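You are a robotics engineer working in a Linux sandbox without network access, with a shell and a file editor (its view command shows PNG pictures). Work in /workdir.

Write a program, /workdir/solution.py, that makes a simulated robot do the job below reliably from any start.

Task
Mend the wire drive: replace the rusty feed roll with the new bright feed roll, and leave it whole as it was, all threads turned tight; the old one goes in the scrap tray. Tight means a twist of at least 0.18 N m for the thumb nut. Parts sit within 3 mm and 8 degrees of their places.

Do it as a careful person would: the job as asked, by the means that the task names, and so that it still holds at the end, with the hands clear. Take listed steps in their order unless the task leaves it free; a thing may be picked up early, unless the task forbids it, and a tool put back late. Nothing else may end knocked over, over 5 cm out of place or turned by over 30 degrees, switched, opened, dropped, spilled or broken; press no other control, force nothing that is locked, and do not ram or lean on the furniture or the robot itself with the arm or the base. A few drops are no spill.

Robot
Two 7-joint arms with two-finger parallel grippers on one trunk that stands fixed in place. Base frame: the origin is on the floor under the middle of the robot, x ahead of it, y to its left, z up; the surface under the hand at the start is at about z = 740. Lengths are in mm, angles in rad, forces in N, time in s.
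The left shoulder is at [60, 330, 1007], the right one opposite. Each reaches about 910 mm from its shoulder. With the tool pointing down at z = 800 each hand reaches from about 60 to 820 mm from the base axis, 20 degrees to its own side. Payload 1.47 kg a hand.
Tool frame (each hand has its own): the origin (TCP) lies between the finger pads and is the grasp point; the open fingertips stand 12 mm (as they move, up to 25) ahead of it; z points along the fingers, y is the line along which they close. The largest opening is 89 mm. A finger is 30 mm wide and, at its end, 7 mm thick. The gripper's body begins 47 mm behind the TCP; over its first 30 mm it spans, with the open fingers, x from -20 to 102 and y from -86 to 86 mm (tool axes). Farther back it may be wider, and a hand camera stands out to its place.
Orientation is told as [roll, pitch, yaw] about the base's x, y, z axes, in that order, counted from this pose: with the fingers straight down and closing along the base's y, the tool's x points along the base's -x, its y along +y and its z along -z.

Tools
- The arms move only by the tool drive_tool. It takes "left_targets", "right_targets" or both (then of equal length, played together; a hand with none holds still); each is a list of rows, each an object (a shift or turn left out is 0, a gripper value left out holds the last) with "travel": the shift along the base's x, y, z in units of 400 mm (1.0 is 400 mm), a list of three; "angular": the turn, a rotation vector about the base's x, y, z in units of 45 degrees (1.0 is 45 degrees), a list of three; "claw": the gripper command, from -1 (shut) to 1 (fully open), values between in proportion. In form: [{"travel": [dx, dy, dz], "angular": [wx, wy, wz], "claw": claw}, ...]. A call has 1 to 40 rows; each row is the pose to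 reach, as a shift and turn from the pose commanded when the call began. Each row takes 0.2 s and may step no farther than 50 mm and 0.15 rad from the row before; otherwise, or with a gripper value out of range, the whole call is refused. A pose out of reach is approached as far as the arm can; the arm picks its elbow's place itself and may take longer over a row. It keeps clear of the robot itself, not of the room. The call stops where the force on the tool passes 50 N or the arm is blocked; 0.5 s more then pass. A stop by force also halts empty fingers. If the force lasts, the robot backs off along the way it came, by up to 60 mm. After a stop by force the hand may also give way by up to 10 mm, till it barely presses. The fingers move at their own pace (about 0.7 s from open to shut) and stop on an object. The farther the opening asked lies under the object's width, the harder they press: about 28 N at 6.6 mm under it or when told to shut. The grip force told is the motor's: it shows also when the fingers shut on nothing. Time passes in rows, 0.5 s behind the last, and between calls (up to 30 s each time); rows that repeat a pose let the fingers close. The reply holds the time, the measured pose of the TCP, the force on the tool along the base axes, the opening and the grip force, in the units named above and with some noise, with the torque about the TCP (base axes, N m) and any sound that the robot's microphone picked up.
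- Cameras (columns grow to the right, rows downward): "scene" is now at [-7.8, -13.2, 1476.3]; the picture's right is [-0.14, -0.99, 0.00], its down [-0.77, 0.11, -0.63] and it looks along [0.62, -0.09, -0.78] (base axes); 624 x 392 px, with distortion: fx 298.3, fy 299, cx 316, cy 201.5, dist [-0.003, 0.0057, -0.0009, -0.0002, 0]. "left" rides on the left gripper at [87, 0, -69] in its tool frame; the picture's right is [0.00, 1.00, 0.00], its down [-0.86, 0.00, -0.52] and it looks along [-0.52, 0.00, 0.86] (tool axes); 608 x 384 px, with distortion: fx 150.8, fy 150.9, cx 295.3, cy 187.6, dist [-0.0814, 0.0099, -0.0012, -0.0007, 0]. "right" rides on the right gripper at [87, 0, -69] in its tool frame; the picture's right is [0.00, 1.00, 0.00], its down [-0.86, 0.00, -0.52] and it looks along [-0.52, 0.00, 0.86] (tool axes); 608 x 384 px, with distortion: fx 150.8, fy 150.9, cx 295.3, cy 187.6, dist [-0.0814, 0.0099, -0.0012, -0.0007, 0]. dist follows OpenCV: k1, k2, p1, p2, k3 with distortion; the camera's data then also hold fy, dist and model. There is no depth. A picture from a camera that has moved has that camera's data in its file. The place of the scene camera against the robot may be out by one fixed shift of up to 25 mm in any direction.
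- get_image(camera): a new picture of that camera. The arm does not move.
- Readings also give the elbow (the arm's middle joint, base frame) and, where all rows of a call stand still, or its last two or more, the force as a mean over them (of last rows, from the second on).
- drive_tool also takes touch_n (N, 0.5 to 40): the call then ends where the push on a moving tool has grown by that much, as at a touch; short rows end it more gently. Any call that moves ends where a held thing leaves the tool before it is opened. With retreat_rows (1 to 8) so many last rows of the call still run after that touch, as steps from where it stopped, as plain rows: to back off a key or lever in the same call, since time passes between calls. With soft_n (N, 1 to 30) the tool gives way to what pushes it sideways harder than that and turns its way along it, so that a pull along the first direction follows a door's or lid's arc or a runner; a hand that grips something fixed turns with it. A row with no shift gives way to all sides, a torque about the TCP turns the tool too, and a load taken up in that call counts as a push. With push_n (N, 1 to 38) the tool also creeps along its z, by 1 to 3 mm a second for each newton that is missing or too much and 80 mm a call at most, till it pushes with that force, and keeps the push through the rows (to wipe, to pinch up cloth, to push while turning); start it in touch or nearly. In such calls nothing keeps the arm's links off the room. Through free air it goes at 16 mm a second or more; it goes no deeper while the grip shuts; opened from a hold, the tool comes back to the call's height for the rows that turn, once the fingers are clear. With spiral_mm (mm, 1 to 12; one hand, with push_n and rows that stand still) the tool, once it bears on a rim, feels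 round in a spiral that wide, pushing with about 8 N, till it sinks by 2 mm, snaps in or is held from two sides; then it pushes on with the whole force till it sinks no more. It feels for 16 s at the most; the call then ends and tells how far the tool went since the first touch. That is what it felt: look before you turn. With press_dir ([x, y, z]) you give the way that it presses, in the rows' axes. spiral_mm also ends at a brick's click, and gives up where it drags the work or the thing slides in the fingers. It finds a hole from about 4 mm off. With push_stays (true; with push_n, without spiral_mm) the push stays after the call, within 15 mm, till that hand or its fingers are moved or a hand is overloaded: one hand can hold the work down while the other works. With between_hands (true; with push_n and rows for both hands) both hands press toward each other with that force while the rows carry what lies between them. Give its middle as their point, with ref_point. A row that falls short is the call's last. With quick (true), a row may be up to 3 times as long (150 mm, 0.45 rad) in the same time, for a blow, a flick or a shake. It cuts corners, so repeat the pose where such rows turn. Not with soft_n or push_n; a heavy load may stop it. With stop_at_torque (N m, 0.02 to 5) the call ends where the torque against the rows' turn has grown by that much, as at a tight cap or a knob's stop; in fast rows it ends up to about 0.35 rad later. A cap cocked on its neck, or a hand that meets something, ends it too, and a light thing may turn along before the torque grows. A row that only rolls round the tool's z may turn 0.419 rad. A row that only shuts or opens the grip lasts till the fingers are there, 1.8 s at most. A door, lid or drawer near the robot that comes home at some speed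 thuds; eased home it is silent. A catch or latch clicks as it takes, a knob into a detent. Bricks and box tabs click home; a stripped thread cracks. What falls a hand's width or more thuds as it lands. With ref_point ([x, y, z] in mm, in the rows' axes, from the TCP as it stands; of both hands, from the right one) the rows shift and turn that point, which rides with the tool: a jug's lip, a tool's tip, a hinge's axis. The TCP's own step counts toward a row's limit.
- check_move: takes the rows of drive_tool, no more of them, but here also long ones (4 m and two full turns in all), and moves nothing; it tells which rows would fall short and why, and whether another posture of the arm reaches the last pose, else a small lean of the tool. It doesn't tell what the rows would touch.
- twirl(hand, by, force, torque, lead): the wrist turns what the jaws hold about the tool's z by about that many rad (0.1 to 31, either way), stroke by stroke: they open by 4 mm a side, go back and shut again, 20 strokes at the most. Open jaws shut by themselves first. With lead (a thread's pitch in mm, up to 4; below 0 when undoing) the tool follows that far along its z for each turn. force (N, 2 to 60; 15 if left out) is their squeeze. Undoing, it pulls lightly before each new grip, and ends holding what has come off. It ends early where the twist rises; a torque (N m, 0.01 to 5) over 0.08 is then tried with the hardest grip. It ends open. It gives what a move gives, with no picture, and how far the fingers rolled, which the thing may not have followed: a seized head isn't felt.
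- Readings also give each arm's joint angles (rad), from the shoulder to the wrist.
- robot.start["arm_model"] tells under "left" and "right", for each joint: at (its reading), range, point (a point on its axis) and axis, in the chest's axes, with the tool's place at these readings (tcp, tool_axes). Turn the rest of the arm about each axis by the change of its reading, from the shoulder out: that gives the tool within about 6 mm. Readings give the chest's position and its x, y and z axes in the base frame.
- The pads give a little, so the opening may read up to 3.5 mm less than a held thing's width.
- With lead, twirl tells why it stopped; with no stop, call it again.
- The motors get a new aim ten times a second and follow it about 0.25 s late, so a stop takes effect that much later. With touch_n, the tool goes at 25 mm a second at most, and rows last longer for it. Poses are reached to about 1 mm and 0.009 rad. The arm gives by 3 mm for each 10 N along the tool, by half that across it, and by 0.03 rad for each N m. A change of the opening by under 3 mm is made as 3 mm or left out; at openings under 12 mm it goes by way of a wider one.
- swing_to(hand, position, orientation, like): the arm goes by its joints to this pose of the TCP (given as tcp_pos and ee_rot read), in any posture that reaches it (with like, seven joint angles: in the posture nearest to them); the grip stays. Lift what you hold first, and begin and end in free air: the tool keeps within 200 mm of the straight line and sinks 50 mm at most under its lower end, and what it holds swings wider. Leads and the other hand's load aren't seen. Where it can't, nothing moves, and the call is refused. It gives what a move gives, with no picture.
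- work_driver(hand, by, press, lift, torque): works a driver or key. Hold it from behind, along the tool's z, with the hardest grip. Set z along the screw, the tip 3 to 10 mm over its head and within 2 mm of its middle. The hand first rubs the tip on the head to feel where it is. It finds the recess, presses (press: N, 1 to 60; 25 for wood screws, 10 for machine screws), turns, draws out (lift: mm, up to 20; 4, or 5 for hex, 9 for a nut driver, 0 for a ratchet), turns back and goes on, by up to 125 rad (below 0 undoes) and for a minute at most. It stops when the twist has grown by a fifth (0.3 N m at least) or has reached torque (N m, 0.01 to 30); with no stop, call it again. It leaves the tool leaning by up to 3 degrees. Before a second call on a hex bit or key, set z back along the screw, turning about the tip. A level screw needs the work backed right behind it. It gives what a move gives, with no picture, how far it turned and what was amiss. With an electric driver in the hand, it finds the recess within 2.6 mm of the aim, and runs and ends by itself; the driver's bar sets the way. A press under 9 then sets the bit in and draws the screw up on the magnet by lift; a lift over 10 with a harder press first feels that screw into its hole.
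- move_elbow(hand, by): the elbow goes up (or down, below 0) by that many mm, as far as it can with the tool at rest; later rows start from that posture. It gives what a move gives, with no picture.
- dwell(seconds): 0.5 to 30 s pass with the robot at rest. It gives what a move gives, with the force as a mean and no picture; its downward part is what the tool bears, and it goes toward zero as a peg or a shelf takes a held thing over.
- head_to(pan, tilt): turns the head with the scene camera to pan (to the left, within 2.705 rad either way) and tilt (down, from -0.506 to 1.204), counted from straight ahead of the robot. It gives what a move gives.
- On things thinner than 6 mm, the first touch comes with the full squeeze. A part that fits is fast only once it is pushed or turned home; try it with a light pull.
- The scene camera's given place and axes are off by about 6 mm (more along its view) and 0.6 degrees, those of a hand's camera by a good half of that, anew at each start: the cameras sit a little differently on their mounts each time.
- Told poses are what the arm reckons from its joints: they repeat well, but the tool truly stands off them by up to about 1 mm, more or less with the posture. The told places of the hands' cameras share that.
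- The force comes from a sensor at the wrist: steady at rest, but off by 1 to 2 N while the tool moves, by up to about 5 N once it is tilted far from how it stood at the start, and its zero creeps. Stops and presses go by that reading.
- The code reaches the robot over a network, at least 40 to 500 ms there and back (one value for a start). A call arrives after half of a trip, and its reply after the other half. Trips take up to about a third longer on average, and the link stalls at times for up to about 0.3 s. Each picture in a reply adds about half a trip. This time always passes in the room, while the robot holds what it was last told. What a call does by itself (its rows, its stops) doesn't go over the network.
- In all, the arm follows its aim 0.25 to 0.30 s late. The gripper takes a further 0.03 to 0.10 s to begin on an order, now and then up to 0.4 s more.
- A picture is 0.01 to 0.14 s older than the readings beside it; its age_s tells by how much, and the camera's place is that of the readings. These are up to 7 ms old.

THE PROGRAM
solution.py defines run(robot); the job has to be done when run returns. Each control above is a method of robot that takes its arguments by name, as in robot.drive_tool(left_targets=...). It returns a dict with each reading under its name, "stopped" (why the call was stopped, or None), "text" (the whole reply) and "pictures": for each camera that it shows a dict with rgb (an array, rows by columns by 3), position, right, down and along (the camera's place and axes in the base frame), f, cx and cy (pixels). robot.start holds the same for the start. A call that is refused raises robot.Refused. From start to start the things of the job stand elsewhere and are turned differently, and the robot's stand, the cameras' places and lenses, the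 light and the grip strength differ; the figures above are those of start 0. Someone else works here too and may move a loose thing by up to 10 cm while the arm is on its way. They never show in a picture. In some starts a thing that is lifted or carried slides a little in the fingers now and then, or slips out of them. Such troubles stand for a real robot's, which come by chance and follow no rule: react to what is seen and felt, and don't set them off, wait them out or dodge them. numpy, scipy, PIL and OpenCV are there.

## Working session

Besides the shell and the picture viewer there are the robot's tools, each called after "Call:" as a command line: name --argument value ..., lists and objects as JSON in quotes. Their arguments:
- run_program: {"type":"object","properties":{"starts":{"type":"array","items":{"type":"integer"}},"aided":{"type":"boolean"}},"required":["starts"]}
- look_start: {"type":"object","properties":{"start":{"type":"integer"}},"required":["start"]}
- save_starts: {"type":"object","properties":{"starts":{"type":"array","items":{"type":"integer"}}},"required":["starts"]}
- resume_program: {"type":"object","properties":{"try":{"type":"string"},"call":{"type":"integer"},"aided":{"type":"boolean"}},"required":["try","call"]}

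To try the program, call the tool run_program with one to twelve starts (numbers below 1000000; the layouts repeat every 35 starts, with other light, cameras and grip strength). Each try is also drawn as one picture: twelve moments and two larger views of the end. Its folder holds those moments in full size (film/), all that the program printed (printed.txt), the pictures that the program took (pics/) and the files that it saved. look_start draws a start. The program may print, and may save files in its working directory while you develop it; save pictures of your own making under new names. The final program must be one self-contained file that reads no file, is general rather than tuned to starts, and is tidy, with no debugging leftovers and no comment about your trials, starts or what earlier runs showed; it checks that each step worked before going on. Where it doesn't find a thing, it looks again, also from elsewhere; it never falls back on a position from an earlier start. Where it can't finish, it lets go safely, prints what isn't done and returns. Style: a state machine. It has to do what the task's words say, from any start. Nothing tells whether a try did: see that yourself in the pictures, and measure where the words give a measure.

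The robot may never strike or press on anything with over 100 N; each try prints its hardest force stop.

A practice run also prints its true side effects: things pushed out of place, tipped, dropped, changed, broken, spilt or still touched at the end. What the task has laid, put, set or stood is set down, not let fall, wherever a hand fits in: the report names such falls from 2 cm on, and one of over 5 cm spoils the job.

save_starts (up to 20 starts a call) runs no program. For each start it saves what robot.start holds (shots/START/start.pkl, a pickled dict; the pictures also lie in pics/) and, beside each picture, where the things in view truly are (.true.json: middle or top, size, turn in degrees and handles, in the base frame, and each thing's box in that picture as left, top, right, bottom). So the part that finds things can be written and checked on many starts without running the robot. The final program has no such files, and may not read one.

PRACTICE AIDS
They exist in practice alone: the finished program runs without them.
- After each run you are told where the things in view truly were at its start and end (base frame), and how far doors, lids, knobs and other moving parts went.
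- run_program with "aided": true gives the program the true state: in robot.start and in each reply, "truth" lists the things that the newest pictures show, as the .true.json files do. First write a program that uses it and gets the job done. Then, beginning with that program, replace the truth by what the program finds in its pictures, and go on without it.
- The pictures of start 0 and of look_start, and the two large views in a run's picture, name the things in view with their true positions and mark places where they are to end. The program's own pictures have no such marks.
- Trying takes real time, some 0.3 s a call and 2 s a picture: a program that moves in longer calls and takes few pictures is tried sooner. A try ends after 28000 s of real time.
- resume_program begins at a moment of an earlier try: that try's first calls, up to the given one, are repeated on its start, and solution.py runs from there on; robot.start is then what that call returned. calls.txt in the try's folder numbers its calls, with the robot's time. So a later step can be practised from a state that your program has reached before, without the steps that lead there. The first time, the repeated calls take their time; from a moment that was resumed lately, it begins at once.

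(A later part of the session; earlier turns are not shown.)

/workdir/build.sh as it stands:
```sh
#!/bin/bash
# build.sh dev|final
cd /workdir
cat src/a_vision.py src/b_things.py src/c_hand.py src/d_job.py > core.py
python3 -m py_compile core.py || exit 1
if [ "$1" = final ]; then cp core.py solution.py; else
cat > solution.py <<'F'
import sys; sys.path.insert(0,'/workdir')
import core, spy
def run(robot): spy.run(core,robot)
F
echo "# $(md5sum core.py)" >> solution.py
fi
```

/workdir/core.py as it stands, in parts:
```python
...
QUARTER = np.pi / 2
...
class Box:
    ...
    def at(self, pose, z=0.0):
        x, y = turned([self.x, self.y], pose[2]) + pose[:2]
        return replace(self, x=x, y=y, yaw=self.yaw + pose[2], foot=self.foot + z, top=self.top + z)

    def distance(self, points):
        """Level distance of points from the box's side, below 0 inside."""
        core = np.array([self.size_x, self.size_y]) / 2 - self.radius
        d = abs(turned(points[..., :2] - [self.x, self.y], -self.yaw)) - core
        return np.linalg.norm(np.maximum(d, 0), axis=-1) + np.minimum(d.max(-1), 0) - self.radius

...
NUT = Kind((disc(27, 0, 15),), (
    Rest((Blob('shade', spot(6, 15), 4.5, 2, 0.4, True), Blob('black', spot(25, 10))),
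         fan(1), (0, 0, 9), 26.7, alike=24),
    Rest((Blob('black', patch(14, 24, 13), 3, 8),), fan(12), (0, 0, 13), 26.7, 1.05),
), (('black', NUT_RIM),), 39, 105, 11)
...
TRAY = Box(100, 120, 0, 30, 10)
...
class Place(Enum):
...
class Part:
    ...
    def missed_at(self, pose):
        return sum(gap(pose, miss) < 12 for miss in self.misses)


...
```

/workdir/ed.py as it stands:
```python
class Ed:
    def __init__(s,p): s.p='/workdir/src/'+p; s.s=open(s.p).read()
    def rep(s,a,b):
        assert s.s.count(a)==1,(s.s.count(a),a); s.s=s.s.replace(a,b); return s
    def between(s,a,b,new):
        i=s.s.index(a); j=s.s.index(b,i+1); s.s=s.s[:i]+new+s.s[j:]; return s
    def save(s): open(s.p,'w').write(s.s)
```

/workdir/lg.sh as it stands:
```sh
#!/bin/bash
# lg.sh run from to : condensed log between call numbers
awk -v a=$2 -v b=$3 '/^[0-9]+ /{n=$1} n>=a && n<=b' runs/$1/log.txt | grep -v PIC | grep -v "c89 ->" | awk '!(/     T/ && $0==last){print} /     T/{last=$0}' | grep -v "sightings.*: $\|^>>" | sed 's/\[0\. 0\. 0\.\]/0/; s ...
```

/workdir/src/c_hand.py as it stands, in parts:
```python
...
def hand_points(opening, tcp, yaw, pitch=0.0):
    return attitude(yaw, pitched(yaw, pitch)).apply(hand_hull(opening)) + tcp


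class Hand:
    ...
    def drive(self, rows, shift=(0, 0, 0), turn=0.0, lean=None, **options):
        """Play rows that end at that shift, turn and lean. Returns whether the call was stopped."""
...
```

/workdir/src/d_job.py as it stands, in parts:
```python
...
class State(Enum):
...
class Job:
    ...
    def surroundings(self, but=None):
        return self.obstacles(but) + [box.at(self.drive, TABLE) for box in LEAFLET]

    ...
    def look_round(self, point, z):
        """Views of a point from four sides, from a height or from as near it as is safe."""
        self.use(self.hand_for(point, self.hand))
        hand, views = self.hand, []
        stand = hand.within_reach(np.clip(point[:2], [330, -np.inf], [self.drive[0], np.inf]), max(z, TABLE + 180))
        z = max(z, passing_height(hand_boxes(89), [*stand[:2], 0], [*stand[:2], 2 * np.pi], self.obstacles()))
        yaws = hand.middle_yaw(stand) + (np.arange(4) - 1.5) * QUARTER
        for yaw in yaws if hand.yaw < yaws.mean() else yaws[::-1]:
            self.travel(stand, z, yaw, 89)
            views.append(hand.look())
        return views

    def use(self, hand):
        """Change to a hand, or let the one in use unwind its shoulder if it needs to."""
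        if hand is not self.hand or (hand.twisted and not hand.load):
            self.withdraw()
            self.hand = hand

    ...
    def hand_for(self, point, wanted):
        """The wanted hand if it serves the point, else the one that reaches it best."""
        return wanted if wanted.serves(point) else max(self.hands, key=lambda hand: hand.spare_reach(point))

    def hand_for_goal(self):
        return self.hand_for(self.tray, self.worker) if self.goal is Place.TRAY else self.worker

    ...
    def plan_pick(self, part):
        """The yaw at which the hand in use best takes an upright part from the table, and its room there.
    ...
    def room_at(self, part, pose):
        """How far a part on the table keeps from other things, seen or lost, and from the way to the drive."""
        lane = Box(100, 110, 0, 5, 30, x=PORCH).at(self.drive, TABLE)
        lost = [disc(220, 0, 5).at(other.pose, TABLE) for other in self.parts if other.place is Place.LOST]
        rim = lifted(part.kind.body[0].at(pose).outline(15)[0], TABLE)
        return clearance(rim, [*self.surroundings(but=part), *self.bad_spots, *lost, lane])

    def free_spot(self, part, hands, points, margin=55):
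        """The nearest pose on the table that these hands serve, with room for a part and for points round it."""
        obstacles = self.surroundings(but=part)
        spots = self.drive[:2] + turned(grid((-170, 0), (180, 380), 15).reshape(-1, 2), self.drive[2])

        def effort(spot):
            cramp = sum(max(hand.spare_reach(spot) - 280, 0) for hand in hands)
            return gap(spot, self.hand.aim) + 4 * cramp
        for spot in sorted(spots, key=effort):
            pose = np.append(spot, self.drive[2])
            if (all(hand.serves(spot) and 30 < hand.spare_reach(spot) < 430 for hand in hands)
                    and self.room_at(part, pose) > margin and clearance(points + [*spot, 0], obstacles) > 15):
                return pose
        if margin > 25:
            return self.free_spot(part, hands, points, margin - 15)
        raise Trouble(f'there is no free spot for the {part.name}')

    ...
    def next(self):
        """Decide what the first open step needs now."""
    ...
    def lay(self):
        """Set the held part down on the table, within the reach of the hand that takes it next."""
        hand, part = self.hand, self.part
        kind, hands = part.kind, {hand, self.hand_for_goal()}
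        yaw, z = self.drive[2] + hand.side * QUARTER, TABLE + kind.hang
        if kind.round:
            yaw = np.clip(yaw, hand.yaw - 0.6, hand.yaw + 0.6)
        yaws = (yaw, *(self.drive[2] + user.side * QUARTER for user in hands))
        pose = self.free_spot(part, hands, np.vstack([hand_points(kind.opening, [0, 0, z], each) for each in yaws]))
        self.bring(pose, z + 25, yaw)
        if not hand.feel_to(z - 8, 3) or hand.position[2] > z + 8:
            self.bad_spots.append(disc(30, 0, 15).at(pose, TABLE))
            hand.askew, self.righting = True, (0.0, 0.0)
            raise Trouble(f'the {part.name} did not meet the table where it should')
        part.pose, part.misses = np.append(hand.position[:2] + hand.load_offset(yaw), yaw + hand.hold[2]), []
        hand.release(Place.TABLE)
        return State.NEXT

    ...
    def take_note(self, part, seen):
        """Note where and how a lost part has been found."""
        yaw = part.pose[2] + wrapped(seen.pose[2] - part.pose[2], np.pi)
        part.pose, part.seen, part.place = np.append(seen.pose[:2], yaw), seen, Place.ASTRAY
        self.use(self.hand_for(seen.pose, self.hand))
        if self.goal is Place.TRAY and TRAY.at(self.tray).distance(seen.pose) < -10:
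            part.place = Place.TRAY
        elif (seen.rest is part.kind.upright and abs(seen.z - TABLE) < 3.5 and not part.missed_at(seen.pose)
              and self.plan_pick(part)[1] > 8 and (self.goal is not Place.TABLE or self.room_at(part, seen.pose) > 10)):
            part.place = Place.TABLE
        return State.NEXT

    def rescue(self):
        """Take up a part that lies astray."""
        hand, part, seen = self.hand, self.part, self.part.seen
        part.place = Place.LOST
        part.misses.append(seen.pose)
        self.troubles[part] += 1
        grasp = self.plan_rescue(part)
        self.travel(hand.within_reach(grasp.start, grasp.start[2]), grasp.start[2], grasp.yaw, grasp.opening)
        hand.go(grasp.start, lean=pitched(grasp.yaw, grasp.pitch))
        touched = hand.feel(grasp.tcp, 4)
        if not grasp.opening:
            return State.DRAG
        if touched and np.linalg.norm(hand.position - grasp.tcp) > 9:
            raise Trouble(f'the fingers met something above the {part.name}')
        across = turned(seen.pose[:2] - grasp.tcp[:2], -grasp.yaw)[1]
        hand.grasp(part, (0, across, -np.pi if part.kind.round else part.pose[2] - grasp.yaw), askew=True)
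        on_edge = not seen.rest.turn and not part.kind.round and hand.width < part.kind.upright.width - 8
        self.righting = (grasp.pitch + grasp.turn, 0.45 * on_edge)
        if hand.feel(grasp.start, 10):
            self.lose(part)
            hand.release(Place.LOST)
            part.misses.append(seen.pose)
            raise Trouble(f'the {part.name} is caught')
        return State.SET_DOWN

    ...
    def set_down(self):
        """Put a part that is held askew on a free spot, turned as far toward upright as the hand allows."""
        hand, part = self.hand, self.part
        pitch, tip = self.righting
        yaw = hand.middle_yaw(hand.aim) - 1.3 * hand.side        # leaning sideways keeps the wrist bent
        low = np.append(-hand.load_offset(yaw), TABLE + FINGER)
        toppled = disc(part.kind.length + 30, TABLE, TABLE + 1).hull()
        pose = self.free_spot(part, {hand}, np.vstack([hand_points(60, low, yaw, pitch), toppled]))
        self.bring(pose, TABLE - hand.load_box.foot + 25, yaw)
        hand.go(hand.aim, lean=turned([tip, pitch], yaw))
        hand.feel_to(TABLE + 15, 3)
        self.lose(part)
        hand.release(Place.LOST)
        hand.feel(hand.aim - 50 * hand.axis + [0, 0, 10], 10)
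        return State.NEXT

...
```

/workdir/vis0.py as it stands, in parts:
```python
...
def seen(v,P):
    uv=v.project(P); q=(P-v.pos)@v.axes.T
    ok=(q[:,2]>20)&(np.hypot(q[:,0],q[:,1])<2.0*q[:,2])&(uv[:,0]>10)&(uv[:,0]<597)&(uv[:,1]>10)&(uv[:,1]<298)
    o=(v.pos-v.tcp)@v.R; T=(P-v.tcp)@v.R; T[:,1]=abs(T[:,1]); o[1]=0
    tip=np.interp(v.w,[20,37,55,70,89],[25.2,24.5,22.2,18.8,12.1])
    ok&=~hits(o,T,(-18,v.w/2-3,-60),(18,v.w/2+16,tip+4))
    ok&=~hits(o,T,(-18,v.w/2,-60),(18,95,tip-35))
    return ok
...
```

View /workdir/runs/030_start149/film.png

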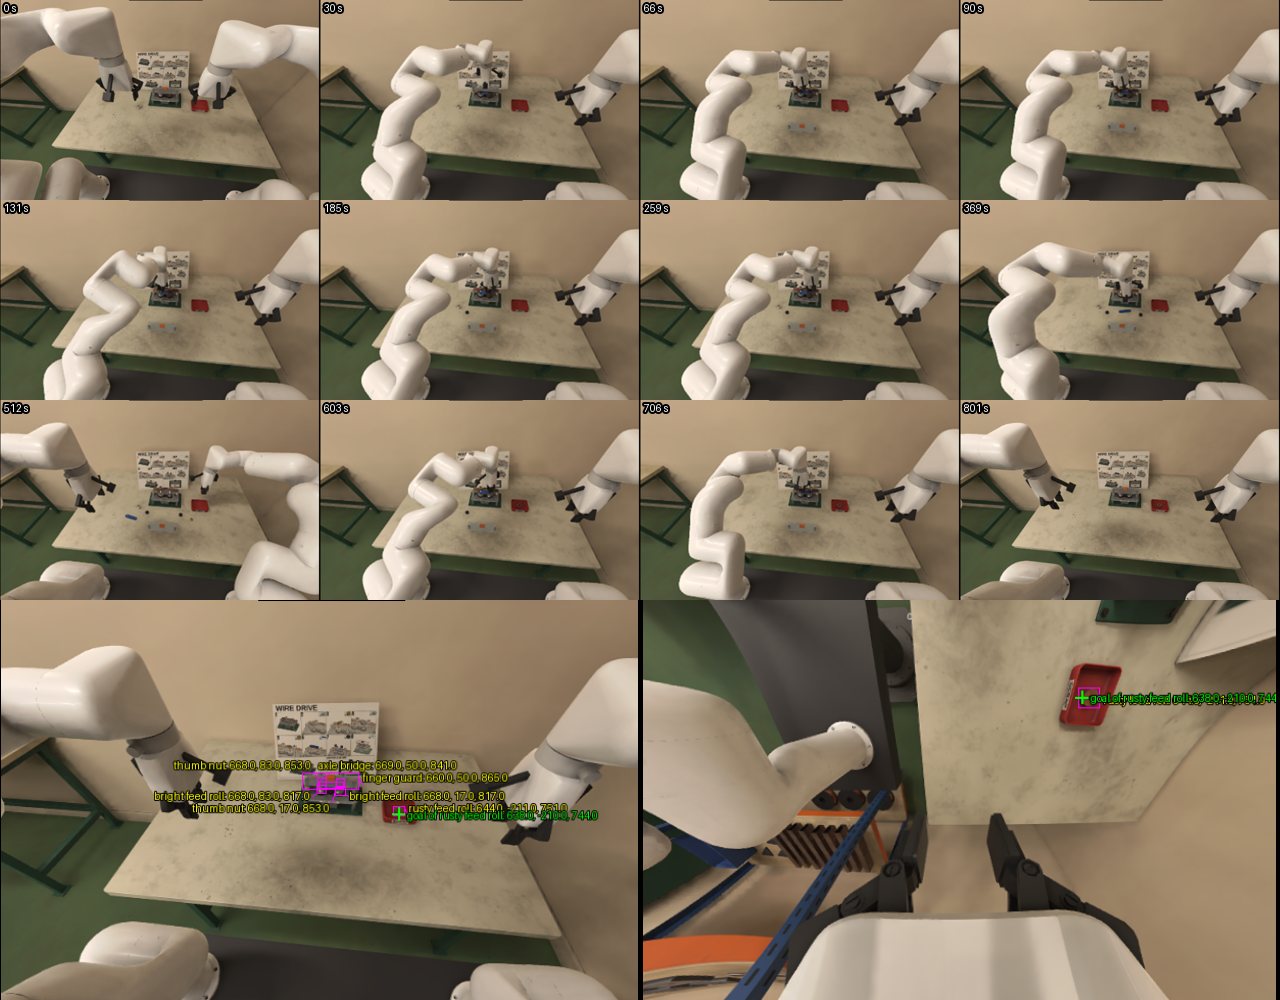

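Call:
run_program --starts '[152,153,154,155,156,157,158,159,160,161,162,163]'

```text
start 152: the program ran to its end; ended at 779 s after 368 calls; force stops 0; side effects: none; picture: runs/031_start152/film.png
truly, at the start (base frame, mm): bright feed roll middle [618.0, 233.0, 817.0], turned -90.0 degrees; bright feed roll middle [417.0, 251.0, 747.0], turned -2.0 degrees; axle bridge middle [618.0, 200.0, 841.0], turned -90.0 degrees; thumb nut middle [618.0, 233.0, 853.0], turned -90.0 degrees; thumb nut middle [618.0, 167.0, 853.0], turned -90.0 degrees; finger guard middle [610.0, 200.0, 865.0], turned -90.0 degrees; rusty feed roll middle [618.0, 167.0, 817.0], turned -90.0 degrees; scrap top [588.0, -60.0, 744.0], turned -90.0 degrees; scrap tray middle [588.0, -60.0, 755.0], turned -90.0 degrees
truly, at the end (base frame, mm): bright feed roll middle [618.0, 233.0, 817.0], turned -90.0 degrees; bright feed roll middle [618.0, 168.0, 817.0], turned -2.0 degrees; brass spacer middle [618.0, 168.0, 830.0], turned 0.0 degrees; axle bridge middle [619.0, 201.0, 841.0], turned -90.0 degrees; thumb nut middle [618.0, 233.0, 853.0], turned -135.0 degrees; thumb nut middle [618.0, 167.0, 853.0], turned -180.0 degrees; finger guard middle [610.0, 200.0, 865.0], turned -90.0 degrees; rusty feed roll middle [589.0, -58.0, 751.0], turned -90.0 degrees; scrap top [588.0, -60.0, 744.0], turned -90.0 degrees
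!! 19 lay the finger guard has left the fingers
  seen 38 1.26 r0 [-142, -155] y0 z0.1 ASTRAY
!! 43 rescue the fingers shut to 0.0 mm on the finger guard
  seen 60 1.23 r0 [-191, -83] y0 z0.1 ASTRAY
  seen 86 1.41 r0 [-229, -167] y-14 z0.0 TABLE
left: 0

start 153: the program ran to its end; ended at 670 s after 315 calls; force stops 0; side effects: none; picture: runs/031_start153/film.png
truly, at the start (base frame, mm): bright feed roll middle [618.0, 133.0, 817.0], turned -90.0 degrees; bright feed roll middle [448.0, 251.0, 747.0], turned -88.0 degrees; axle bridge middle [618.0, 100.0, 841.0], turned -90.0 degrees; thumb nut middle [618.0, 133.0, 853.0], turned -90.0 degrees; thumb nut middle [618.0, 67.0, 853.0], turned -90.0 degrees; finger guard middle [610.0, 100.0, 865.0], turned -90.0 degrees; rusty feed roll middle [618.0, 67.0, 817.0], turned -90.0 degrees; scrap top [588.0, -160.0, 744.0], turned -90.0 degrees; scrap tray middle [588.0, -160.0, 755.0], turned -90.0 degrees
truly, at the end (base frame, mm): bright feed roll middle [618.0, 133.0, 817.0], turned -90.0 degrees; brass spacer middle [618.0, 133.0, 830.0], turned -90.0 degrees; bright feed roll middle [618.0, 67.0, 817.0], turned -88.0 degrees; brass spacer middle [618.0, 67.0, 830.0], turned -135.0 degrees; axle bridge middle [619.0, 100.0, 841.0], turned -90.0 degrees; thumb nut middle [618.0, 133.0, 853.0], turned 155.0 degrees; thumb nut middle [618.0, 67.0, 853.0], turned 169.0 degrees; finger guard middle [610.0, 100.0, 865.0], turned -90.0 degrees; rusty feed roll middle [590.0, -160.0, 751.0], turned -90.0 degrees; scrap top [588.0, -160.0, 744.0], turned -90.0 degrees
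left: 0

start 154: the program ran to its end; ended at 1188 s after 565 calls; force stops 0; side effects: none; picture: runs/031_start154/film.png
truly, at the start (base frame, mm): bright feed roll middle [668.0, -17.0, 817.0], turned -90.0 degrees; bright feed roll middle [756.0, 187.0, 747.0], turned -41.0 degrees; axle bridge middle [668.0, -50.0, 841.0], turned -90.0 degrees; thumb nut middle [668.0, -17.0, 853.0], turned -90.0 degrees; thumb nut middle [668.0, -83.0, 853.0], turned -90.0 degrees; finger guard middle [660.0, -50.0, 865.0], turned -90.0 degrees; rusty feed roll middle [668.0, -83.0, 817.0], turned -90.0 degrees; scrap top [638.0, -310.0, 744.0], turned -90.0 degrees
truly, at the end (base frame, mm): bright feed roll middle [668.0, -17.0, 817.0], turned -90.0 degrees; bright feed roll middle [668.0, -83.0, 817.0], turned -130.0 degrees; brass spacer middle [668.0, -83.0, 830.0], turned -90.0 degrees; axle bridge middle [669.0, -50.0, 841.0], turned -90.0 degrees; thumb nut middle [668.0, -17.0, 853.0], turned 173.0 degrees; thumb nut middle [668.0, -83.0, 853.0], turned -111.0 degrees; finger guard middle [660.0, -50.0, 865.0], turned -90.0 degrees; rusty feed roll middle [638.0, -310.0, 751.0], turned -95.0 degrees; scrap top [638.0, -310.0, 744.0], turned -90.0 degrees
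!! 166 find the new roll does not lie as it did
  seen 182 1.35 r0 [86, 237] y-0 z2.8 ASTRAY
  seen 210 1.42 r0 [-5, 226] y-88 z3.4 TABLE
!! 257 seat the axle bridge does not go into place
!! 259 lay the axle bridge has left the fingers
  seen 278 1.20 r0 [-115, -15] y2 z-0.7 ASTRAY
  seen 306 1.18 r0 [-170, -226] y13 z-0.8 TABLE
!! 320 seat the right thumb nut has left the fingers
!! 327 unscrew the fingers shut to 7.7 mm on the right thumb nut
  seen 344 1.57 r0 [-194, 65] y-17 z-1.2 ASTRAY
  seen 370 1.45 r0 [-138, 203] y-246 z-0.9 TABLE
!! 481 seat the finger guard has left the fingers
  seen 500 1.34 r1 [-160, -3] y-0 z0.0 ASTRAY
!! 507 set_down the finger guard has left the fingers
  seen 526 1.36 r0 [-247, 6] y105 z-0.2 TABLE
!! 546 seat the finger guard does not go into place
left: 0

start 155: the program ran to its end; ended at 618 s after 319 calls; force stops 0; side effects: none; picture: runs/031_start155/film.png
truly, at the start (base frame, mm): bright feed roll middle [618.0, 33.0, 817.0], turned -90.0 degrees; bright feed roll middle [606.0, 233.0, 747.0], turned -123.0 degrees; axle bridge middle [618.0, 0.0, 841.0], turned -90.0 degrees; thumb nut middle [618.0, 33.0, 853.0], turned -90.0 degrees; thumb nut middle [618.0, -33.0, 853.0], turned -90.0 degrees; finger guard middle [610.0, 0.0, 865.0], turned -90.0 degrees; rusty feed roll middle [618.0, -33.0, 817.0], turned -90.0 degrees; scrap top [588.0, -260.0, 744.0], turned -90.0 degrees
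truly, at the end (base frame, mm): bright feed roll middle [618.0, 33.0, 817.0], turned -90.0 degrees; brass spacer middle [618.0, 33.0, 830.0], turned -90.0 degrees; bright feed roll middle [619.0, -33.0, 817.0], turned -124.0 degrees; brass spacer middle [618.0, -33.0, 830.0], turned -90.0 degrees; axle bridge middle [619.0, 0.0, 841.0], turned -90.0 degrees; thumb nut middle [618.0, 33.0, 853.0], turned -135.0 degrees; thumb nut middle [618.0, -33.0, 853.0], turned 173.0 degrees; finger guard middle [610.0, 0.0, 865.0], turned -90.0 degrees; rusty feed roll middle [588.0, -258.0, 751.0], turned -90.0 degrees; scrap top [588.0, -260.0, 744.0], turned -90.0 degrees; scrap tray middle [588.0, -260.0, 755.0], turned -90.0 degrees
left: 0

start 156: the program ran to its end; ended at 814 s after 366 calls; force stops 0; side effects: none; picture: runs/031_start156/film.png
truly, at the start (base frame, mm): bright feed roll middle [668.0, -17.0, 817.0], turned -90.0 degrees; bright feed roll middle [542.0, 91.0, 747.0], turned 107.0 degrees; axle bridge middle [668.0, -50.0, 841.0], turned -90.0 degrees; thumb nut middle [668.0, -17.0, 853.0], turned -90.0 degrees; thumb nut middle [668.0, -83.0, 853.0], turned -90.0 degrees; finger guard middle [660.0, -50.0, 865.0], turned -90.0 degrees; rusty feed roll middle [668.0, -83.0, 817.0], turned -90.0 degrees; scrap top [638.0, -310.0, 744.0], turned -90.0 degrees; scrap tray middle [638.0, -310.0, 755.0], turned -90.0 degrees
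truly, at the end (base frame, mm): bright feed roll middle [668.0, -17.0, 817.0], turned -90.0 degrees; bright feed roll middle [668.0, -83.0, 817.0], turned 106.0 degrees; brass spacer middle [668.0, -83.0, 830.0], turned -68.0 degrees; axle bridge middle [669.0, -49.0, 841.0], turned -90.0 degrees; thumb nut middle [668.0, -17.0, 853.0], turned 165.0 degrees; thumb nut middle [668.0, -83.0, 853.0], turned 157.0 degrees; finger guard middle [660.0, -50.0, 865.0], turned -90.0 degrees; rusty feed roll middle [638.0, -311.0, 751.0], turned -86.0 degrees; scrap top [638.0, -310.0, 744.0], turned -90.0 degrees
!! 151 lay the spacer has left the fingers
  seen 170 1.40 r0 [-149, -10] y-0 z-0.6 ASTRAY
!! 176 set_down the spacer has left the fingers
  seen 195 1.40 r0 [-236, -166] y-263 z-0.5 TABLE
!! 220 seat the spacer has left the fingers
  seen 239 1.40 r0 [-208, -137] y-263 z-0.4 TABLE
left: 0

start 157: the program ran to its end; ended at 685 s after 321 calls; force stops 0; side effects: none; picture: runs/031_start157/film.png
truly, at the start (base frame, mm): bright feed roll middle [618.0, 33.0, 817.0], turned -90.0 degrees; bright feed roll middle [477.0, 75.0, 747.0], turned 161.0 degrees; axle bridge middle [618.0, 0.0, 841.0], turned -90.0 degrees; thumb nut middle [618.0, 33.0, 853.0], turned -90.0 degrees; thumb nut middle [618.0, -33.0, 853.0], turned -90.0 degrees; finger guard middle [610.0, 0.0, 865.0], turned -90.0 degrees; rusty feed roll middle [618.0, -33.0, 817.0], turned -90.0 degrees; scrap top [588.0, -260.0, 744.0], turned -90.0 degrees
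truly, at the end (base frame, mm): bright feed roll middle [618.0, 33.0, 817.0], turned -90.0 degrees; brass spacer middle [618.0, 33.0, 830.0], turned -90.0 degrees; bright feed roll middle [618.0, -33.0, 817.0], turned 161.0 degrees; brass spacer middle [618.0, -33.0, 830.0], turned -90.0 degrees; axle bridge middle [619.0, 0.0, 841.0], turned -90.0 degrees; thumb nut middle [618.0, 33.0, 853.0], turned 156.0 degrees; thumb nut middle [618.0, -33.0, 853.0], turned 178.0 degrees; finger guard middle [610.0, 0.0, 865.0], turned -90.0 degrees; rusty feed roll middle [587.0, -263.0, 751.0], turned -45.0 degrees; scrap top [588.0, -260.0, 744.0], turned -90.0 degrees; scrap tray middle [588.0, -260.0, 755.0], turned -90.0 degrees
left: 0

start 158: the program ran to its end; ended at 715 s after 368 calls; force stops 0; side effects: none; picture: runs/031_start158/film.png
truly, at the start (base frame, mm): bright feed roll middle [668.0, 83.0, 817.0], turned -90.0 degrees; bright feed roll middle [554.0, 239.0, 747.0], turned 36.0 degrees; axle bridge middle [668.0, 50.0, 841.0], turned -90.0 degrees; thumb nut middle [668.0, 83.0, 853.0], turned -90.0 degrees; thumb nut middle [668.0, 17.0, 853.0], turned -90.0 degrees; finger guard middle [660.0, 50.0, 865.0], turned -90.0 degrees; rusty feed roll middle [668.0, 17.0, 817.0], turned -90.0 degrees; scrap top [638.0, -210.0, 744.0], turned -90.0 degrees
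truly, at the end (base frame, mm): bright feed roll middle [668.0, 83.0, 817.0], turned -90.0 degrees; brass spacer middle [668.0, 83.0, 830.0], turned -90.0 degrees; bright feed roll middle [667.0, 17.0, 817.0], turned 37.0 degrees; brass spacer middle [668.0, 16.0, 830.0], turned 6.0 degrees; axle bridge middle [669.0, 49.0, 841.0], turned -90.0 degrees; thumb nut middle [668.0, 83.0, 853.0], turned 161.0 degrees; thumb nut middle [668.0, 17.0, 853.0], turned 172.0 degrees; finger guard middle [660.0, 50.0, 865.0], turned -90.0 degrees; rusty feed roll middle [637.0, -213.0, 751.0], turned -90.0 degrees; scrap top [638.0, -210.0, 744.0], turned -90.0 degrees
!! 196 seat the spacer has left the fingers
  seen 215 1.33 r0 [-110, -49] y-1 z-0.9 TABLE
!! 287 pick the fingers shut to 0.0 mm on the left thumb nut
  seen 304 1.43 r0 [-52, 258] y294 z-1.1 TABLE
left: 0

start 159: the program ran to its end; ended at 669 s after 316 calls; force stops 0; side effects: none; picture: runs/031_start159/film.png
truly, at the start (base frame, mm): bright feed roll middle [618.0, 33.0, 817.0], turned -90.0 degrees; bright feed roll middle [525.0, 244.0, 747.0], turned 134.0 degrees; axle bridge middle [618.0, 0.0, 841.0], turned -90.0 degrees; thumb nut middle [618.0, 33.0, 853.0], turned -90.0 degrees; thumb nut middle [618.0, -33.0, 853.0], turned -90.0 degrees; finger guard middle [610.0, 0.0, 865.0], turned -90.0 degrees; rusty feed roll middle [618.0, -33.0, 817.0], turned -90.0 degrees; scrap top [588.0, -260.0, 744.0], turned -90.0 degrees; scrap tray middle [588.0, -260.0, 755.0], turned -90.0 degrees
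truly, at the end (base frame, mm): bright feed roll middle [618.0, 33.0, 817.0], turned -90.0 degrees; brass spacer middle [618.0, 33.0, 830.0], turned -90.0 degrees; bright feed roll middle [618.0, -33.0, 817.0], turned 134.0 degrees; brass spacer middle [619.0, -33.0, 830.0], turned -90.0 degrees; axle bridge middle [619.0, 0.0, 841.0], turned -90.0 degrees; thumb nut middle [618.0, 33.0, 853.0], turned 176.0 degrees; thumb nut middle [618.0, -33.0, 853.0], turned 177.0 degrees; finger guard middle [610.0, 0.0, 865.0], turned -90.0 degrees; rusty feed roll middle [587.0, -262.0, 751.0], turned -90.0 degrees; scrap top [588.0, -260.0, 744.0], turned -90.0 degrees; scrap tray middle [588.0, -260.0, 755.0], turned -90.0 degrees
left: 0

start 160: the program ran to its end; ended at 710 s after 323 calls; force stops 0; side effects: none; picture: runs/031_start160/film.png
truly, at the start (base frame, mm): bright feed roll middle [618.0, 33.0, 817.0], turned -90.0 degrees; bright feed roll middle [616.0, 207.0, 747.0], turned 115.0 degrees; axle bridge middle [618.0, 0.0, 841.0], turned -90.0 degrees; thumb nut middle [618.0, 33.0, 853.0], turned -90.0 degrees; thumb nut middle [618.0, -33.0, 853.0], turned -90.0 degrees; finger guard middle [610.0, 0.0, 865.0], turned -90.0 degrees; rusty feed roll middle [618.0, -33.0, 817.0], turned -90.0 degrees; scrap top [588.0, -260.0, 744.0], turned -90.0 degrees; scrap tray middle [588.0, -260.0, 755.0], turned -90.0 degrees
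truly, at the end (base frame, mm): bright feed roll middle [618.0, 33.0, 817.0], turned -90.0 degrees; brass spacer middle [618.0, 33.0, 830.0], turned -90.0 degrees; bright feed roll middle [618.0, -33.0, 817.0], turned 144.0 degrees; brass spacer middle [618.0, -33.0, 830.0], turned -90.0 degrees; axle bridge middle [619.0, -1.0, 841.0], turned -90.0 degrees; thumb nut middle [618.0, 33.0, 853.0], turned 172.0 degrees; thumb nut middle [618.0, -33.0, 853.0], turned 176.0 degrees; finger guard middle [610.0, 0.0, 865.0], turned -90.0 degrees; rusty feed roll middle [584.0, -259.0, 751.0], turned -45.0 degrees; scrap top [588.0, -260.0, 744.0], turned -90.0 degrees; scrap tray middle [588.0, -260.0, 755.0], turned -90.0 degrees
left: 0

start 161: the program ran to its end; ended at 675 s after 319 calls; force stops 0; side effects: none; picture: runs/031_start161/film.png
truly, at the start (base frame, mm): bright feed roll middle [618.0, 33.0, 817.0], turned -90.0 degrees; bright feed roll middle [630.0, 234.0, 747.0], turned -48.0 degrees; axle bridge middle [618.0, 0.0, 841.0], turned -90.0 degrees; thumb nut middle [618.0, 33.0, 853.0], turned -90.0 degrees; thumb nut middle [618.0, -33.0, 853.0], turned -90.0 degrees; finger guard middle [610.0, 0.0, 865.0], turned -90.0 degrees; rusty feed roll middle [618.0, -33.0, 817.0], turned -90.0 degrees; scrap top [588.0, -260.0, 744.0], turned -90.0 degrees; scrap tray middle [588.0, -260.0, 755.0], turned -90.0 degrees
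truly, at the end (base frame, mm): bright feed roll middle [618.0, 33.0, 817.0], turned -90.0 degrees; bright feed roll middle [618.0, -32.0, 817.0], turned -47.0 degrees; axle bridge middle [618.0, 1.0, 841.0], turned -90.0 degrees; thumb nut middle [618.0, 33.0, 853.0], turned -135.0 degrees; thumb nut middle [618.0, -33.0, 853.0], turned 172.0 degrees; finger guard middle [610.0, 0.0, 865.0], turned -90.0 degrees; rusty feed roll middle [588.0, -261.0, 751.0], turned -90.0 degrees; scrap top [588.0, -260.0, 744.0], turned -90.0 degrees; scrap tray middle [588.0, -260.0, 755.0], turned -90.0 degrees
left: 0

start 162: the program ran to its end; ended at 805 s after 341 calls; force stops 0; side effects: none; picture: runs/031_start162/film.png
truly, at the start (base frame, mm): bright feed roll middle [618.0, 133.0, 817.0], turned -90.0 degrees; bright feed roll middle [507.0, 57.0, 747.0], turned 138.0 degrees; axle bridge middle [618.0, 100.0, 841.0], turned -90.0 degrees; thumb nut middle [618.0, 133.0, 853.0], turned -90.0 degrees; thumb nut middle [618.0, 67.0, 853.0], turned -90.0 degrees; finger guard middle [610.0, 100.0, 865.0], turned -90.0 degrees; rusty feed roll middle [618.0, 67.0, 817.0], turned -90.0 degrees; scrap top [588.0, -160.0, 744.0], turned -90.0 degrees; scrap tray middle [588.0, -160.0, 755.0], turned -90.0 degrees
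truly, at the end (base frame, mm): bright feed roll middle [618.0, 133.0, 817.0], turned -90.0 degrees; brass spacer middle [618.0, 133.0, 830.0], turned -90.0 degrees; bright feed roll middle [618.0, 67.0, 817.0], turned -177.0 degrees; brass spacer middle [618.0, 67.0, 830.0], turned -90.0 degrees; axle bridge middle [619.0, 100.0, 841.0], turned -90.0 degrees; thumb nut middle [618.0, 133.0, 853.0], turned 173.0 degrees; thumb nut middle [618.0, 67.0, 853.0], turned 161.0 degrees; finger guard middle [610.0, 100.0, 865.0], turned -90.0 degrees; rusty feed roll middle [583.0, -161.0, 751.0], turned -90.0 degrees; scrap top [588.0, -160.0, 744.0], turned -90.0 degrees; scrap tray middle [588.0, -160.0, 755.0], turned -90.0 degrees
!! 186 pick the fingers shut to 0.0 mm on the new roll
  seen 203 1.42 r0 [-124, 39] y-0 z-0.3 TABLE
left: 0

start 163: the program ran to its end; ended at 687 s after 320 calls; force stops 0; side effects: none; picture: runs/031_start163/film.png
truly, at the start (base frame, mm): bright feed roll middle [618.0, 133.0, 817.0], turned -90.0 degrees; bright feed roll middle [520.0, 252.0, 747.0], turned -84.0 degrees; axle bridge middle [618.0, 100.0, 841.0], turned -90.0 degrees; thumb nut middle [618.0, 133.0, 853.0], turned -90.0 degrees; thumb nut middle [618.0, 67.0, 853.0], turned -90.0 degrees; finger guard middle [610.0, 100.0, 865.0], turned -90.0 degrees; rusty feed roll middle [618.0, 67.0, 817.0], turned -90.0 degrees; scrap top [588.0, -160.0, 744.0], turned -90.0 degrees; scrap tray middle [588.0, -160.0, 755.0], turned -90.0 degrees
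truly, at the end (base frame, mm): bright feed roll middle [618.0, 133.0, 817.0], turned -90.0 degrees; brass spacer middle [618.0, 133.0, 830.0], turned -90.0 degrees; bright feed roll middle [618.0, 67.0, 817.0], turned -84.0 degrees; brass spacer middle [618.0, 67.0, 830.0], turned -90.0 degrees; axle bridge middle [619.0, 100.0, 841.0], turned -90.0 degrees; thumb nut middle [618.0, 133.0, 853.0], turned 157.0 degrees; thumb nut middle [618.0, 67.0, 853.0], turned 173.0 degrees; finger guard middle [610.0, 100.0, 865.0], turned -90.0 degrees; rusty feed roll middle [583.0, -160.0, 751.0], turned -90.0 degrees; scrap top [588.0, -160.0, 744.0], turned -90.0 degrees; scrap tray middle [588.0, -160.0, 755.0], turned -90.0 degrees
left: 0
```

```bash
cd /workdir && W=175 ./lg.sh 031_start154 243 259 | head -30; echo ...; W=175 ./lg.sh 031_start154 526 565 | head -50
```

```text
243 R t489 4r d[ 0. 0. -14.5] a0.00 touch_n=5 -> [499.4, -274.9, 766.5] [0.004, 0.0, -1.567] F [0.0, 0.1, -0.1] Tz 0.01 w 49.9 j7 -1.3 
244 R t490 1r d0 a0.00 c0 -> [499.2, -274.0, 766.2] [0.002, 0.0, -1.567] F [-0.2, 0.3, 0.3] Tz 0.01 w 24.0 j7 -1.3 
 offset [-0.7 0. 1.57]
## SEAT axle bridge
245 R t495 23r d[168.8 224.6 126. ] a-0.00 -> [668.2, -49.5, 892.5] [0.002, 0.002, -1.567] F [0.2, 0.4, -0.5] Tz 0.01 w 24.0 j7 -1.0 
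246 R t498 9r d[ 0. 0. -36.] a0.00 touch_n=4 -> [668.4, -49.7, 865.9] [0.002, 0.002, -1.567] F [-0.1, 0.0, 1.0] Tz 0.01 w 24.0 j7 -1.0  9 (right hand): TOUCH
247 R t504 3r d0 a0.00 push_n=7 spiral_mm=5 -> [666.7, -50.3, 866.2] [0.017, 0.009, -1.575] F [0.8, 1.1, 0.3] Tz 0.04 w 24.0 j7 -1.0 the right tool went since the first touch:
248 R t505 1r d0 a-0.00 -> [667.1, -50.1, 866.2] [-0.002, 0.003, -1.574] F [1.0, 0.9, -0.1] Tz 0.03 w 24.0 j7 -1.0 
249 R t506 3r d[ 0. 0. -9.7] a0.00 touch_n=4 -> [667.6, -49.9, 866.0] [-0.002, 0.003, -1.574] F [0.2, 0.3, 1.2] Tz 0.01 w 24.0 j7 -1.0  3 (right hand): TOUCH
250 R t523 3r d0 a0.00 push_n=7 spiral_mm=5 -> [666.7, -49.1, 866.0] [-0.002, -0.007, -1.569] F [4.3, 1.8, 4.5] Tz -0.04 w 24.0 j7 -1.0 the right tool went since the first tou
251 R t524 3r d[0. 0. 2.1] a0.00 -> [666.7, -49.2, 866.0] [-0.004, -0.007, -1.569] F [5.6, 2.3, 2.2] Tz -0.05 w 24.0 j7 -1.0 
252 R t525 1r d0 a0.00 -> [666.7, -49.3, 866.0] [-0.004, -0.007, -1.569] F [5.2, 2.5, 2.1] Tz -0.05 w 24.0 j7 -1.0 
253 R t526 3r d[ 0. 0. -9.5] a0.00 touch_n=4 -> [666.6, -49.2, 865.8] [0.0, -0.008, -1.569] F [4.0, 1.3, 0.3] Tz 0.02 w 24.0 j7 -1.0  3 (right hand): TOUCH
254 R t544 3r d0 a0.00 push_n=7 spiral_mm=5 -> [667.0, -48.6, 865.6] [-0.007, -0.005, -1.562] F [3.4, 1.5, 5.3] Tz -0.07 w 24.0 j7 -1.0 the right tool went since the first tou
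255 R t545 3r d[0. 0. 3.1] a0.00 -> [666.9, -48.9, 865.7] [-0.012, -0.005, -1.569] F [4.2, 1.0, 1.8] Tz -0.08 w 24.0 j7 -1.0 
256 R t546 3r d[0. 0. 0.9] a0.00 -> [666.9, -48.9, 865.7] [-0.012, -0.004, -1.569] F [5.1, 1.2, 0.2] Tz -0.1 w 24.0 j7 -1.0 
257 R t548 1r d0 a-0.00 -> [666.6, -49.2, 866.0] [0.0, 0.002, -1.567] F [5.3, 1.6, 0.0] Tz -0.16 w 24.0 j7 -1.0 
!! TROUBLE the axle bridge does not go into place
## RECOVER axle bridge
258 R t551 12r d[ 0. 0. 44.3] a0.00 touch_n=15 -> [664.7, -49.1, 909.7] [-0.005, 0.002, -1.562] F [0.2, 0.2, -0.8] Tz 0.01 w 24.0 j7 -1.0 
## LAY axle bridge
259 R t555 23r d[-168.5 -226.3 -118.5] a0.00 -> [537.4, -127.6, 792.6] [-0.005, 0.003, -1.56] F [-0.4, 0.2, 0.1] Tz 0.01 w 0.0 j7 -1.0  15 (right hand): the held thing left th
!! TROUBLE the axle bridge has left the fingers
## RECOVER axle bridge
...
 sightings 2s: 1.27 r0 [-247, 5] y105 z0.0 | 0.44 r1 [-244, -4] y93 z0.0
 seen 1.36 r0 [-247, 6] y105 z-0.2 TABLE
## FIND finger guard
527 R t1076 6r d[ -0.7 0.6 -10.5] a0.37 c46 -> [420.8, -43.7, 853.4] [0.0, -0.004, 0.258] F [0.4, 0.0, -0.7] Tz 0.01 w 45.5 j7 -2.6 
 sightings 0s: 1.26 r0 [-247, 6] y105 z0.0
 pose [420.4 -43.46 1.83]
529 R t1078 2r d[ 0. 0. -32.5] a0.00 -> [420.6, -43.6, 821.0] [0.0, -0.004, 0.257] F [0.3, 0.3, -0.3] Tz 0.01 w 45.5 j7 -2.6 
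530 R t1080 6r d[ 0. 0. -22.5] a0.00 touch_n=5 -> [420.5, -43.6, 798.4] [0.0, -0.004, 0.257] F [0.3, 0.4, -0.7] Tz 0.02 w 45.5 j7 -2.5 
531 R t1081 1r d0 a0.00 c0 -> [420.6, -43.6, 798.5] [0.0, -0.004, 0.257] F [0.6, 0.2, -0.3] Tz 0.03 w 16.1 j7 -2.5 
 offset [-0.06 0. 1.57]
## SEAT finger guard
532 R t1087 25r d[239.3 -5.6 125. ] a-1.83 -> [659.8, -48.9, 923.3] [0.002, 0.0, -1.569] F [0.4, 0.1, -1.1] Tz 0.01 w 16.1 j7 -1.0 
533 R t1089 8r d[ 0. 0. -31.] a0.00 touch_n=4 -> [660.2, -49.0, 905.0] [0.002, -0.002, -1.569] F [-0.3, 0.1, 0.0] Tz 0.01 w 16.1 j7 -1.0  7 (right hand): TOUCH
534 R t1106 3r d0 a0.00 push_n=7 spiral_mm=5 -> [659.8, -49.2, 904.6] [-0.002, 0.012, -1.567] F [1.9, 2.6, 4.6] Tz -0.01 w 16.1 j7 -1.1 the right tool went since the first tou
535 R t1107 3r d[0. 0. 2.9] a0.00 -> [659.7, -49.3, 904.7] [-0.002, 0.014, -1.569] F [2.9, 3.5, 1.3] Tz -0.07 w 16.1 j7 -1.1 
536 R t1108 1r d0 a0.00 -> [659.3, -49.2, 904.7] [0.0, 0.012, -1.569] F [3.1, 3.4, 1.0] Tz -0.02 w 16.1 j7 -1.0 
537 R t1109 4r d[ 0. 0. -12.2] a0.00 touch_n=4 -> [659.1, -49.0, 904.9] [0.003, 0.009, -1.571] F [3.1, 2.7, -0.9] Tz 0.01 w 16.1 j7 -1.0  3 (right hand): TOUCH
538 R t1127 3r d0 a0.00 push_n=7 spiral_mm=5 -> [659.5, -49.2, 904.4] [-0.011, 0.002, -1.571] F [4.4, 1.2, 4.9] Tz 0.06 w 16.1 j7 -1.0 the right tool went since the first touc
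539 R t1128 3r d[0. 0. 3.6] a0.00 -> [659.3, -49.1, 904.4] [-0.011, 0.002, -1.569] F [6.2, 2.3, 1.0] Tz 0.07 w 16.1 j7 -1.0 
540 R t1129 3r d[0. 0. 1.2] a0.00 -> [659.3, -49.1, 904.5] [-0.009, 0.002, -1.571] F [7.2, 2.9, -1.3] Tz 0.08 w 16.1 j7 -1.0 
541 R t1130 1r d0 a0.00 -> [658.8, -49.0, 905.1] [0.0, 0.0, -1.569] F [5.3, 2.2, 0.4] Tz 0.04 w 16.1 j7 -1.0 
542 R t1132 3r d[ 0. 0. -12.] a0.00 touch_n=4 -> [658.8, -48.9, 905.0] [0.004, -0.001, -1.569] F [4.6, 2.8, -1.8] Tz 0.01 w 16.1 j7 -1.0  3 (right hand): TOUCH
543 R t1149 3r d0 a0.00 push_n=7 spiral_mm=5 -> [659.8, -49.0, 904.1] [-0.021, -0.003, -1.582] F [5.8, 5.2, 4.4] Tz 0.34 w 16.5 j7 -1.0 the right tool went since the first tou
544 R t1150 3r d[0. 0. 3.9] a0.00 -> [659.4, -49.2, 904.4] [-0.019, 0.0, -1.58] F [6.6, 5.5, -0.2] Tz 0.33 w 16.5 j7 -1.0 
545 R t1152 3r d[0. 0. 1.] a0.00 -> [659.5, -49.2, 904.5] [-0.019, 0.0, -1.58] F [5.8, 5.6, -1.4] Tz 0.31 w 16.5 j7 -1.0 
546 R t1152 1r d0 a0.00 -> [658.9, -49.7, 905.0] [-0.009, 0.007, -1.578] F [5.0, 5.2, -0.1] Tz 0.28 w 16.5 j7 -1.0 
!! TROUBLE the finger guard does not go into place
## RECOVER finger guard
547 R t1153 2r d[0. 0. 5.5] a0.00 touch_n=15 -> [658.6, -49.6, 907.8] [-0.007, 0.005, -1.576] F [4.4, 4.6, -3.3] Tz 0.34 w 16.5 j7 -1.0 
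## LAY finger guard
548 R t1158 19r d[-236.8 -0.6 -86.5] a0.01 -> [420.9, -53.5, 821.9] [-0.016, -0.007, -1.578] F [0.2, 0.4, -1.3] Tz 0.01 w 16.5 j7 -0.8 
549 R t1160 2r d[1.8 3.7 1.6] a0.00 -> [422.9, -49.6, 823.5] [-0.017, -0.009, -1.578] F [0.3, 0.3, -1.3] Tz 0.02 w 16.1 j7 -0.8 
550 R t1162 9r d[ 0. 0. -33.] a0.00 touch_n=3 -> [423.3, -49.5, 802.9] [-0.017, -0.009, -1.578] F [0.8, 0.0, -0.6] Tz 0.03 w 16.1 j7 -0.8  8 (right hand): TOUCH
551 R t1163 1r d0 a0.00 c36 -> [423.3, -49.5, 802.8] [-0.017, -0.009, -1.578] F [0.5, 0.2, -0.4] Tz 0.01 w 36.3 j7 -0.8 
## FIND finger guard
552 R t1164 3r d[ 0.5 0.3 50.6] a0.00 c46 -> [423.3, -49.1, 853.4] [-0.017, -0.009, -1.579] F [0.8, 0.2, -0.6] Tz 0.02 w 46.0 j7 -0.9 
 sightings 0s: 1.10 r0 [-244, -3] y0 z0.0 | 0.32 r0 [-373, -45] y-48 z0.0
 pose [423.3 -49.44 0. ]
554 R t1165 2r d[ -0. -0.1 -32.5] a0.00 -> [423.3, -49.2, 820.3] [-0.017, -0.009, -1.578] F [0.4, 0.3, -0.2] Tz 0.02 w 46.0 j7 -0.8 
555 R t1167 6r d[ 0. 0. -22.3] a0.00 touch_n=5 -> [422.9, -49.4, 798.7] [-0.017, -0.009, -1.578] F [0.6, 0.1, -0.6] Tz 0.01 w 46.0 j7 -0.8 
556 R t1168 1r d0 a0.00 c0 -> [422.9, -49.4, 798.8] [-0.016, -0.009, -1.578] F [0.8, 0.2, -0.4] Tz -0.01 w 16.1 j7 -0.8 
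 offset [0.04 0. 1.57]
## SEAT finger guard
557 R t1173 20r d[236.4 0.4 125. ] a-0.00 -> [659.9, -48.4, 923.6] [-0.012, -0.01, -1.578] F [0.8, 0.4, -1.7] Tz 0.02 w 16.1 j7 -1.0 
558 R t1175 8r d[ 0. 0. -31.] a0.00 touch_n=4 -> [660.2, -48.3, 900.6] [-0.009, -0.01, -1.576] F [-0.2, 0.0, 0.3] Tz 0.08 w 16.1 j7 -1.0  8 (right hand): TOUCH
## SNAP finger guard
559 R t1178 12r d0 a0.00 push_n=32 -> [659.7, -48.3, 899.1] [-0.002, -0.009, -1.574] F [-14.0, -6.4, 30.8] Tz 0.18 w 16.1 j7 -1.0 heard: snap
560 R t1180 3r d[ 0. 0. 19.1] a0.00 -> [659.6, -48.3, 899.0] [-0.003, -0.009, -1.574] F [-2.7, -0.2, 5.8] Tz 0.16 w 16.1 j7 -1.0 
561 R t1181 3r d[0. 0. 3.4] a0.00 -> [659.6, -48.3, 899.0] [-0.003, -0.009, -1.574] F [-1.0, 0.8, 2.2] Tz 0.16 w 16.1 j7 -1.0 
562 R t1182 3r d[0. 0. 1.2] a0.00 -> [659.7, -48.3, 899.1] [-0.005, -0.008, -1.574] F [-0.3, 2.4, 1.7] Tz 0.17 w 16.1 j7 -1.0 
```

```bash
cd /workdir && cp -r src src_v4 && python3 - <<'E'
from ed import Ed
e=Ed('d_job.py')
e.rep('''        self.use(self.hand_for(point, self.hand))
        hand, views''','''        self.use(self.hand_for(point, self.worker))
        hand, views''')
e.between('''        if self.goal is Place.TRAY and TRAY.at''',"    def rescue(self)",'''        upright = seen.rest is part.kind.upright and not part.missed_at(seen.pose)
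        if part.kind is NUT:        # only the calibrated camera tells which way up it is
            upright &= self.hand is self.worker
        if self.goal is Place.TRAY and TRAY.at(self.tray).distance(seen.pose) < -10:
            part.place = Place.TRAY
        elif upright and self.plan_pick(part)[1] > 8:
            if self.goal is not Place.TABLE or self.room_at(part, seen.pose) > 10:
                part.place = Place.TABLE
        return State.NEXT

''')
e.rep('''        self.use(self.hand_for(seen.pose, self.hand))
''','''        self.use(self.hand_for(seen.pose, self.hand))
''')
e.rep("        pose = self.free_spot(part, {hand}, np.vstack([hand_points(60, low, yaw, pitch), toppled]))\n",
"        pose = self.free_spot(part, np.vstack([hand_points(60, low, yaw, pitch), toppled]))\n")
e.rep('''    def free_spot(self, part, hands, points, margin=55):
        """The nearest pose on the table that these hands serve, with room for a part and for points round it."""
        obstacles = self.surroundings(but=part)
''','''    def free_spot(self, part, points, margin=55):
        """The nearest pose on the table for the held part, with room for it and for points round it.

        The hand that takes it next has to get there too.
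        """
        obstacles, hands = self.surroundings(but=part), {self.hand, self.hand_for_goal()}
''')
e.rep("self.free_spot(part, hands, points, margin - 15)","self.free_spot(part, points, margin - 15)")
e.rep('''        """Set the held part down on the table, within the reach of the hand that takes it next."""
        hand, part = self.hand, self.part
        kind, hands = part.kind, {hand, self.hand_for_goal()}
''','''        """Set the held part down on the table."""
        hand, part, kind = self.hand, self.part, self.part.kind
''')
e.rep('''        yaws = (yaw, *(self.drive[2] + user.side * QUARTER for user in hands))
        pose = self.free_spot(part, hands, np''','''        yaws = (yaw, *(self.drive[2] + user.side * QUARTER for user in {hand, self.hand_for_goal()}))
        pose = self.free_spot(part, np''')
e.save()
E
./build.sh dev; awk 'length>120{print FILENAME": "FNR": "length}' src/*.py; grep -n "def take_note" -A18 src/d_job.py
```

```text
689:    def take_note(self, part, seen):
690-        """Note where and how a lost part has been found."""
691-        yaw = part.pose[2] + wrapped(seen.pose[2] - part.pose[2], np.pi)
692-        part.pose, part.seen, part.place = np.append(seen.pose[:2], yaw), seen, Place.ASTRAY
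693-        self.use(self.hand_for(seen.pose, self.hand))
694-        upright = seen.rest is part.kind.upright and not part.missed_at(seen.pose)
695-        if part.kind is NUT:        # only the calibrated camera tells which way up it is
696-            upright &= self.hand is self.worker
697-        if self.goal is Place.TRAY and TRAY.at(self.tray).distance(seen.pose) < -10:
698-            part.place = Place.TRAY
699-        elif upright and self.plan_pick(part)[1] > 8:
700-            if self.goal is not Place.TABLE or self.room_at(part, seen.pose) > 10:
701-                part.place = Place.TABLE
702-        return State.NEXT
703-
704-    def rescue(self):
705-        """Take up a part that lies astray."""
706-        hand, part, seen = self.hand, self.part, self.part.seen
707-        part.place = Place.LOST
```

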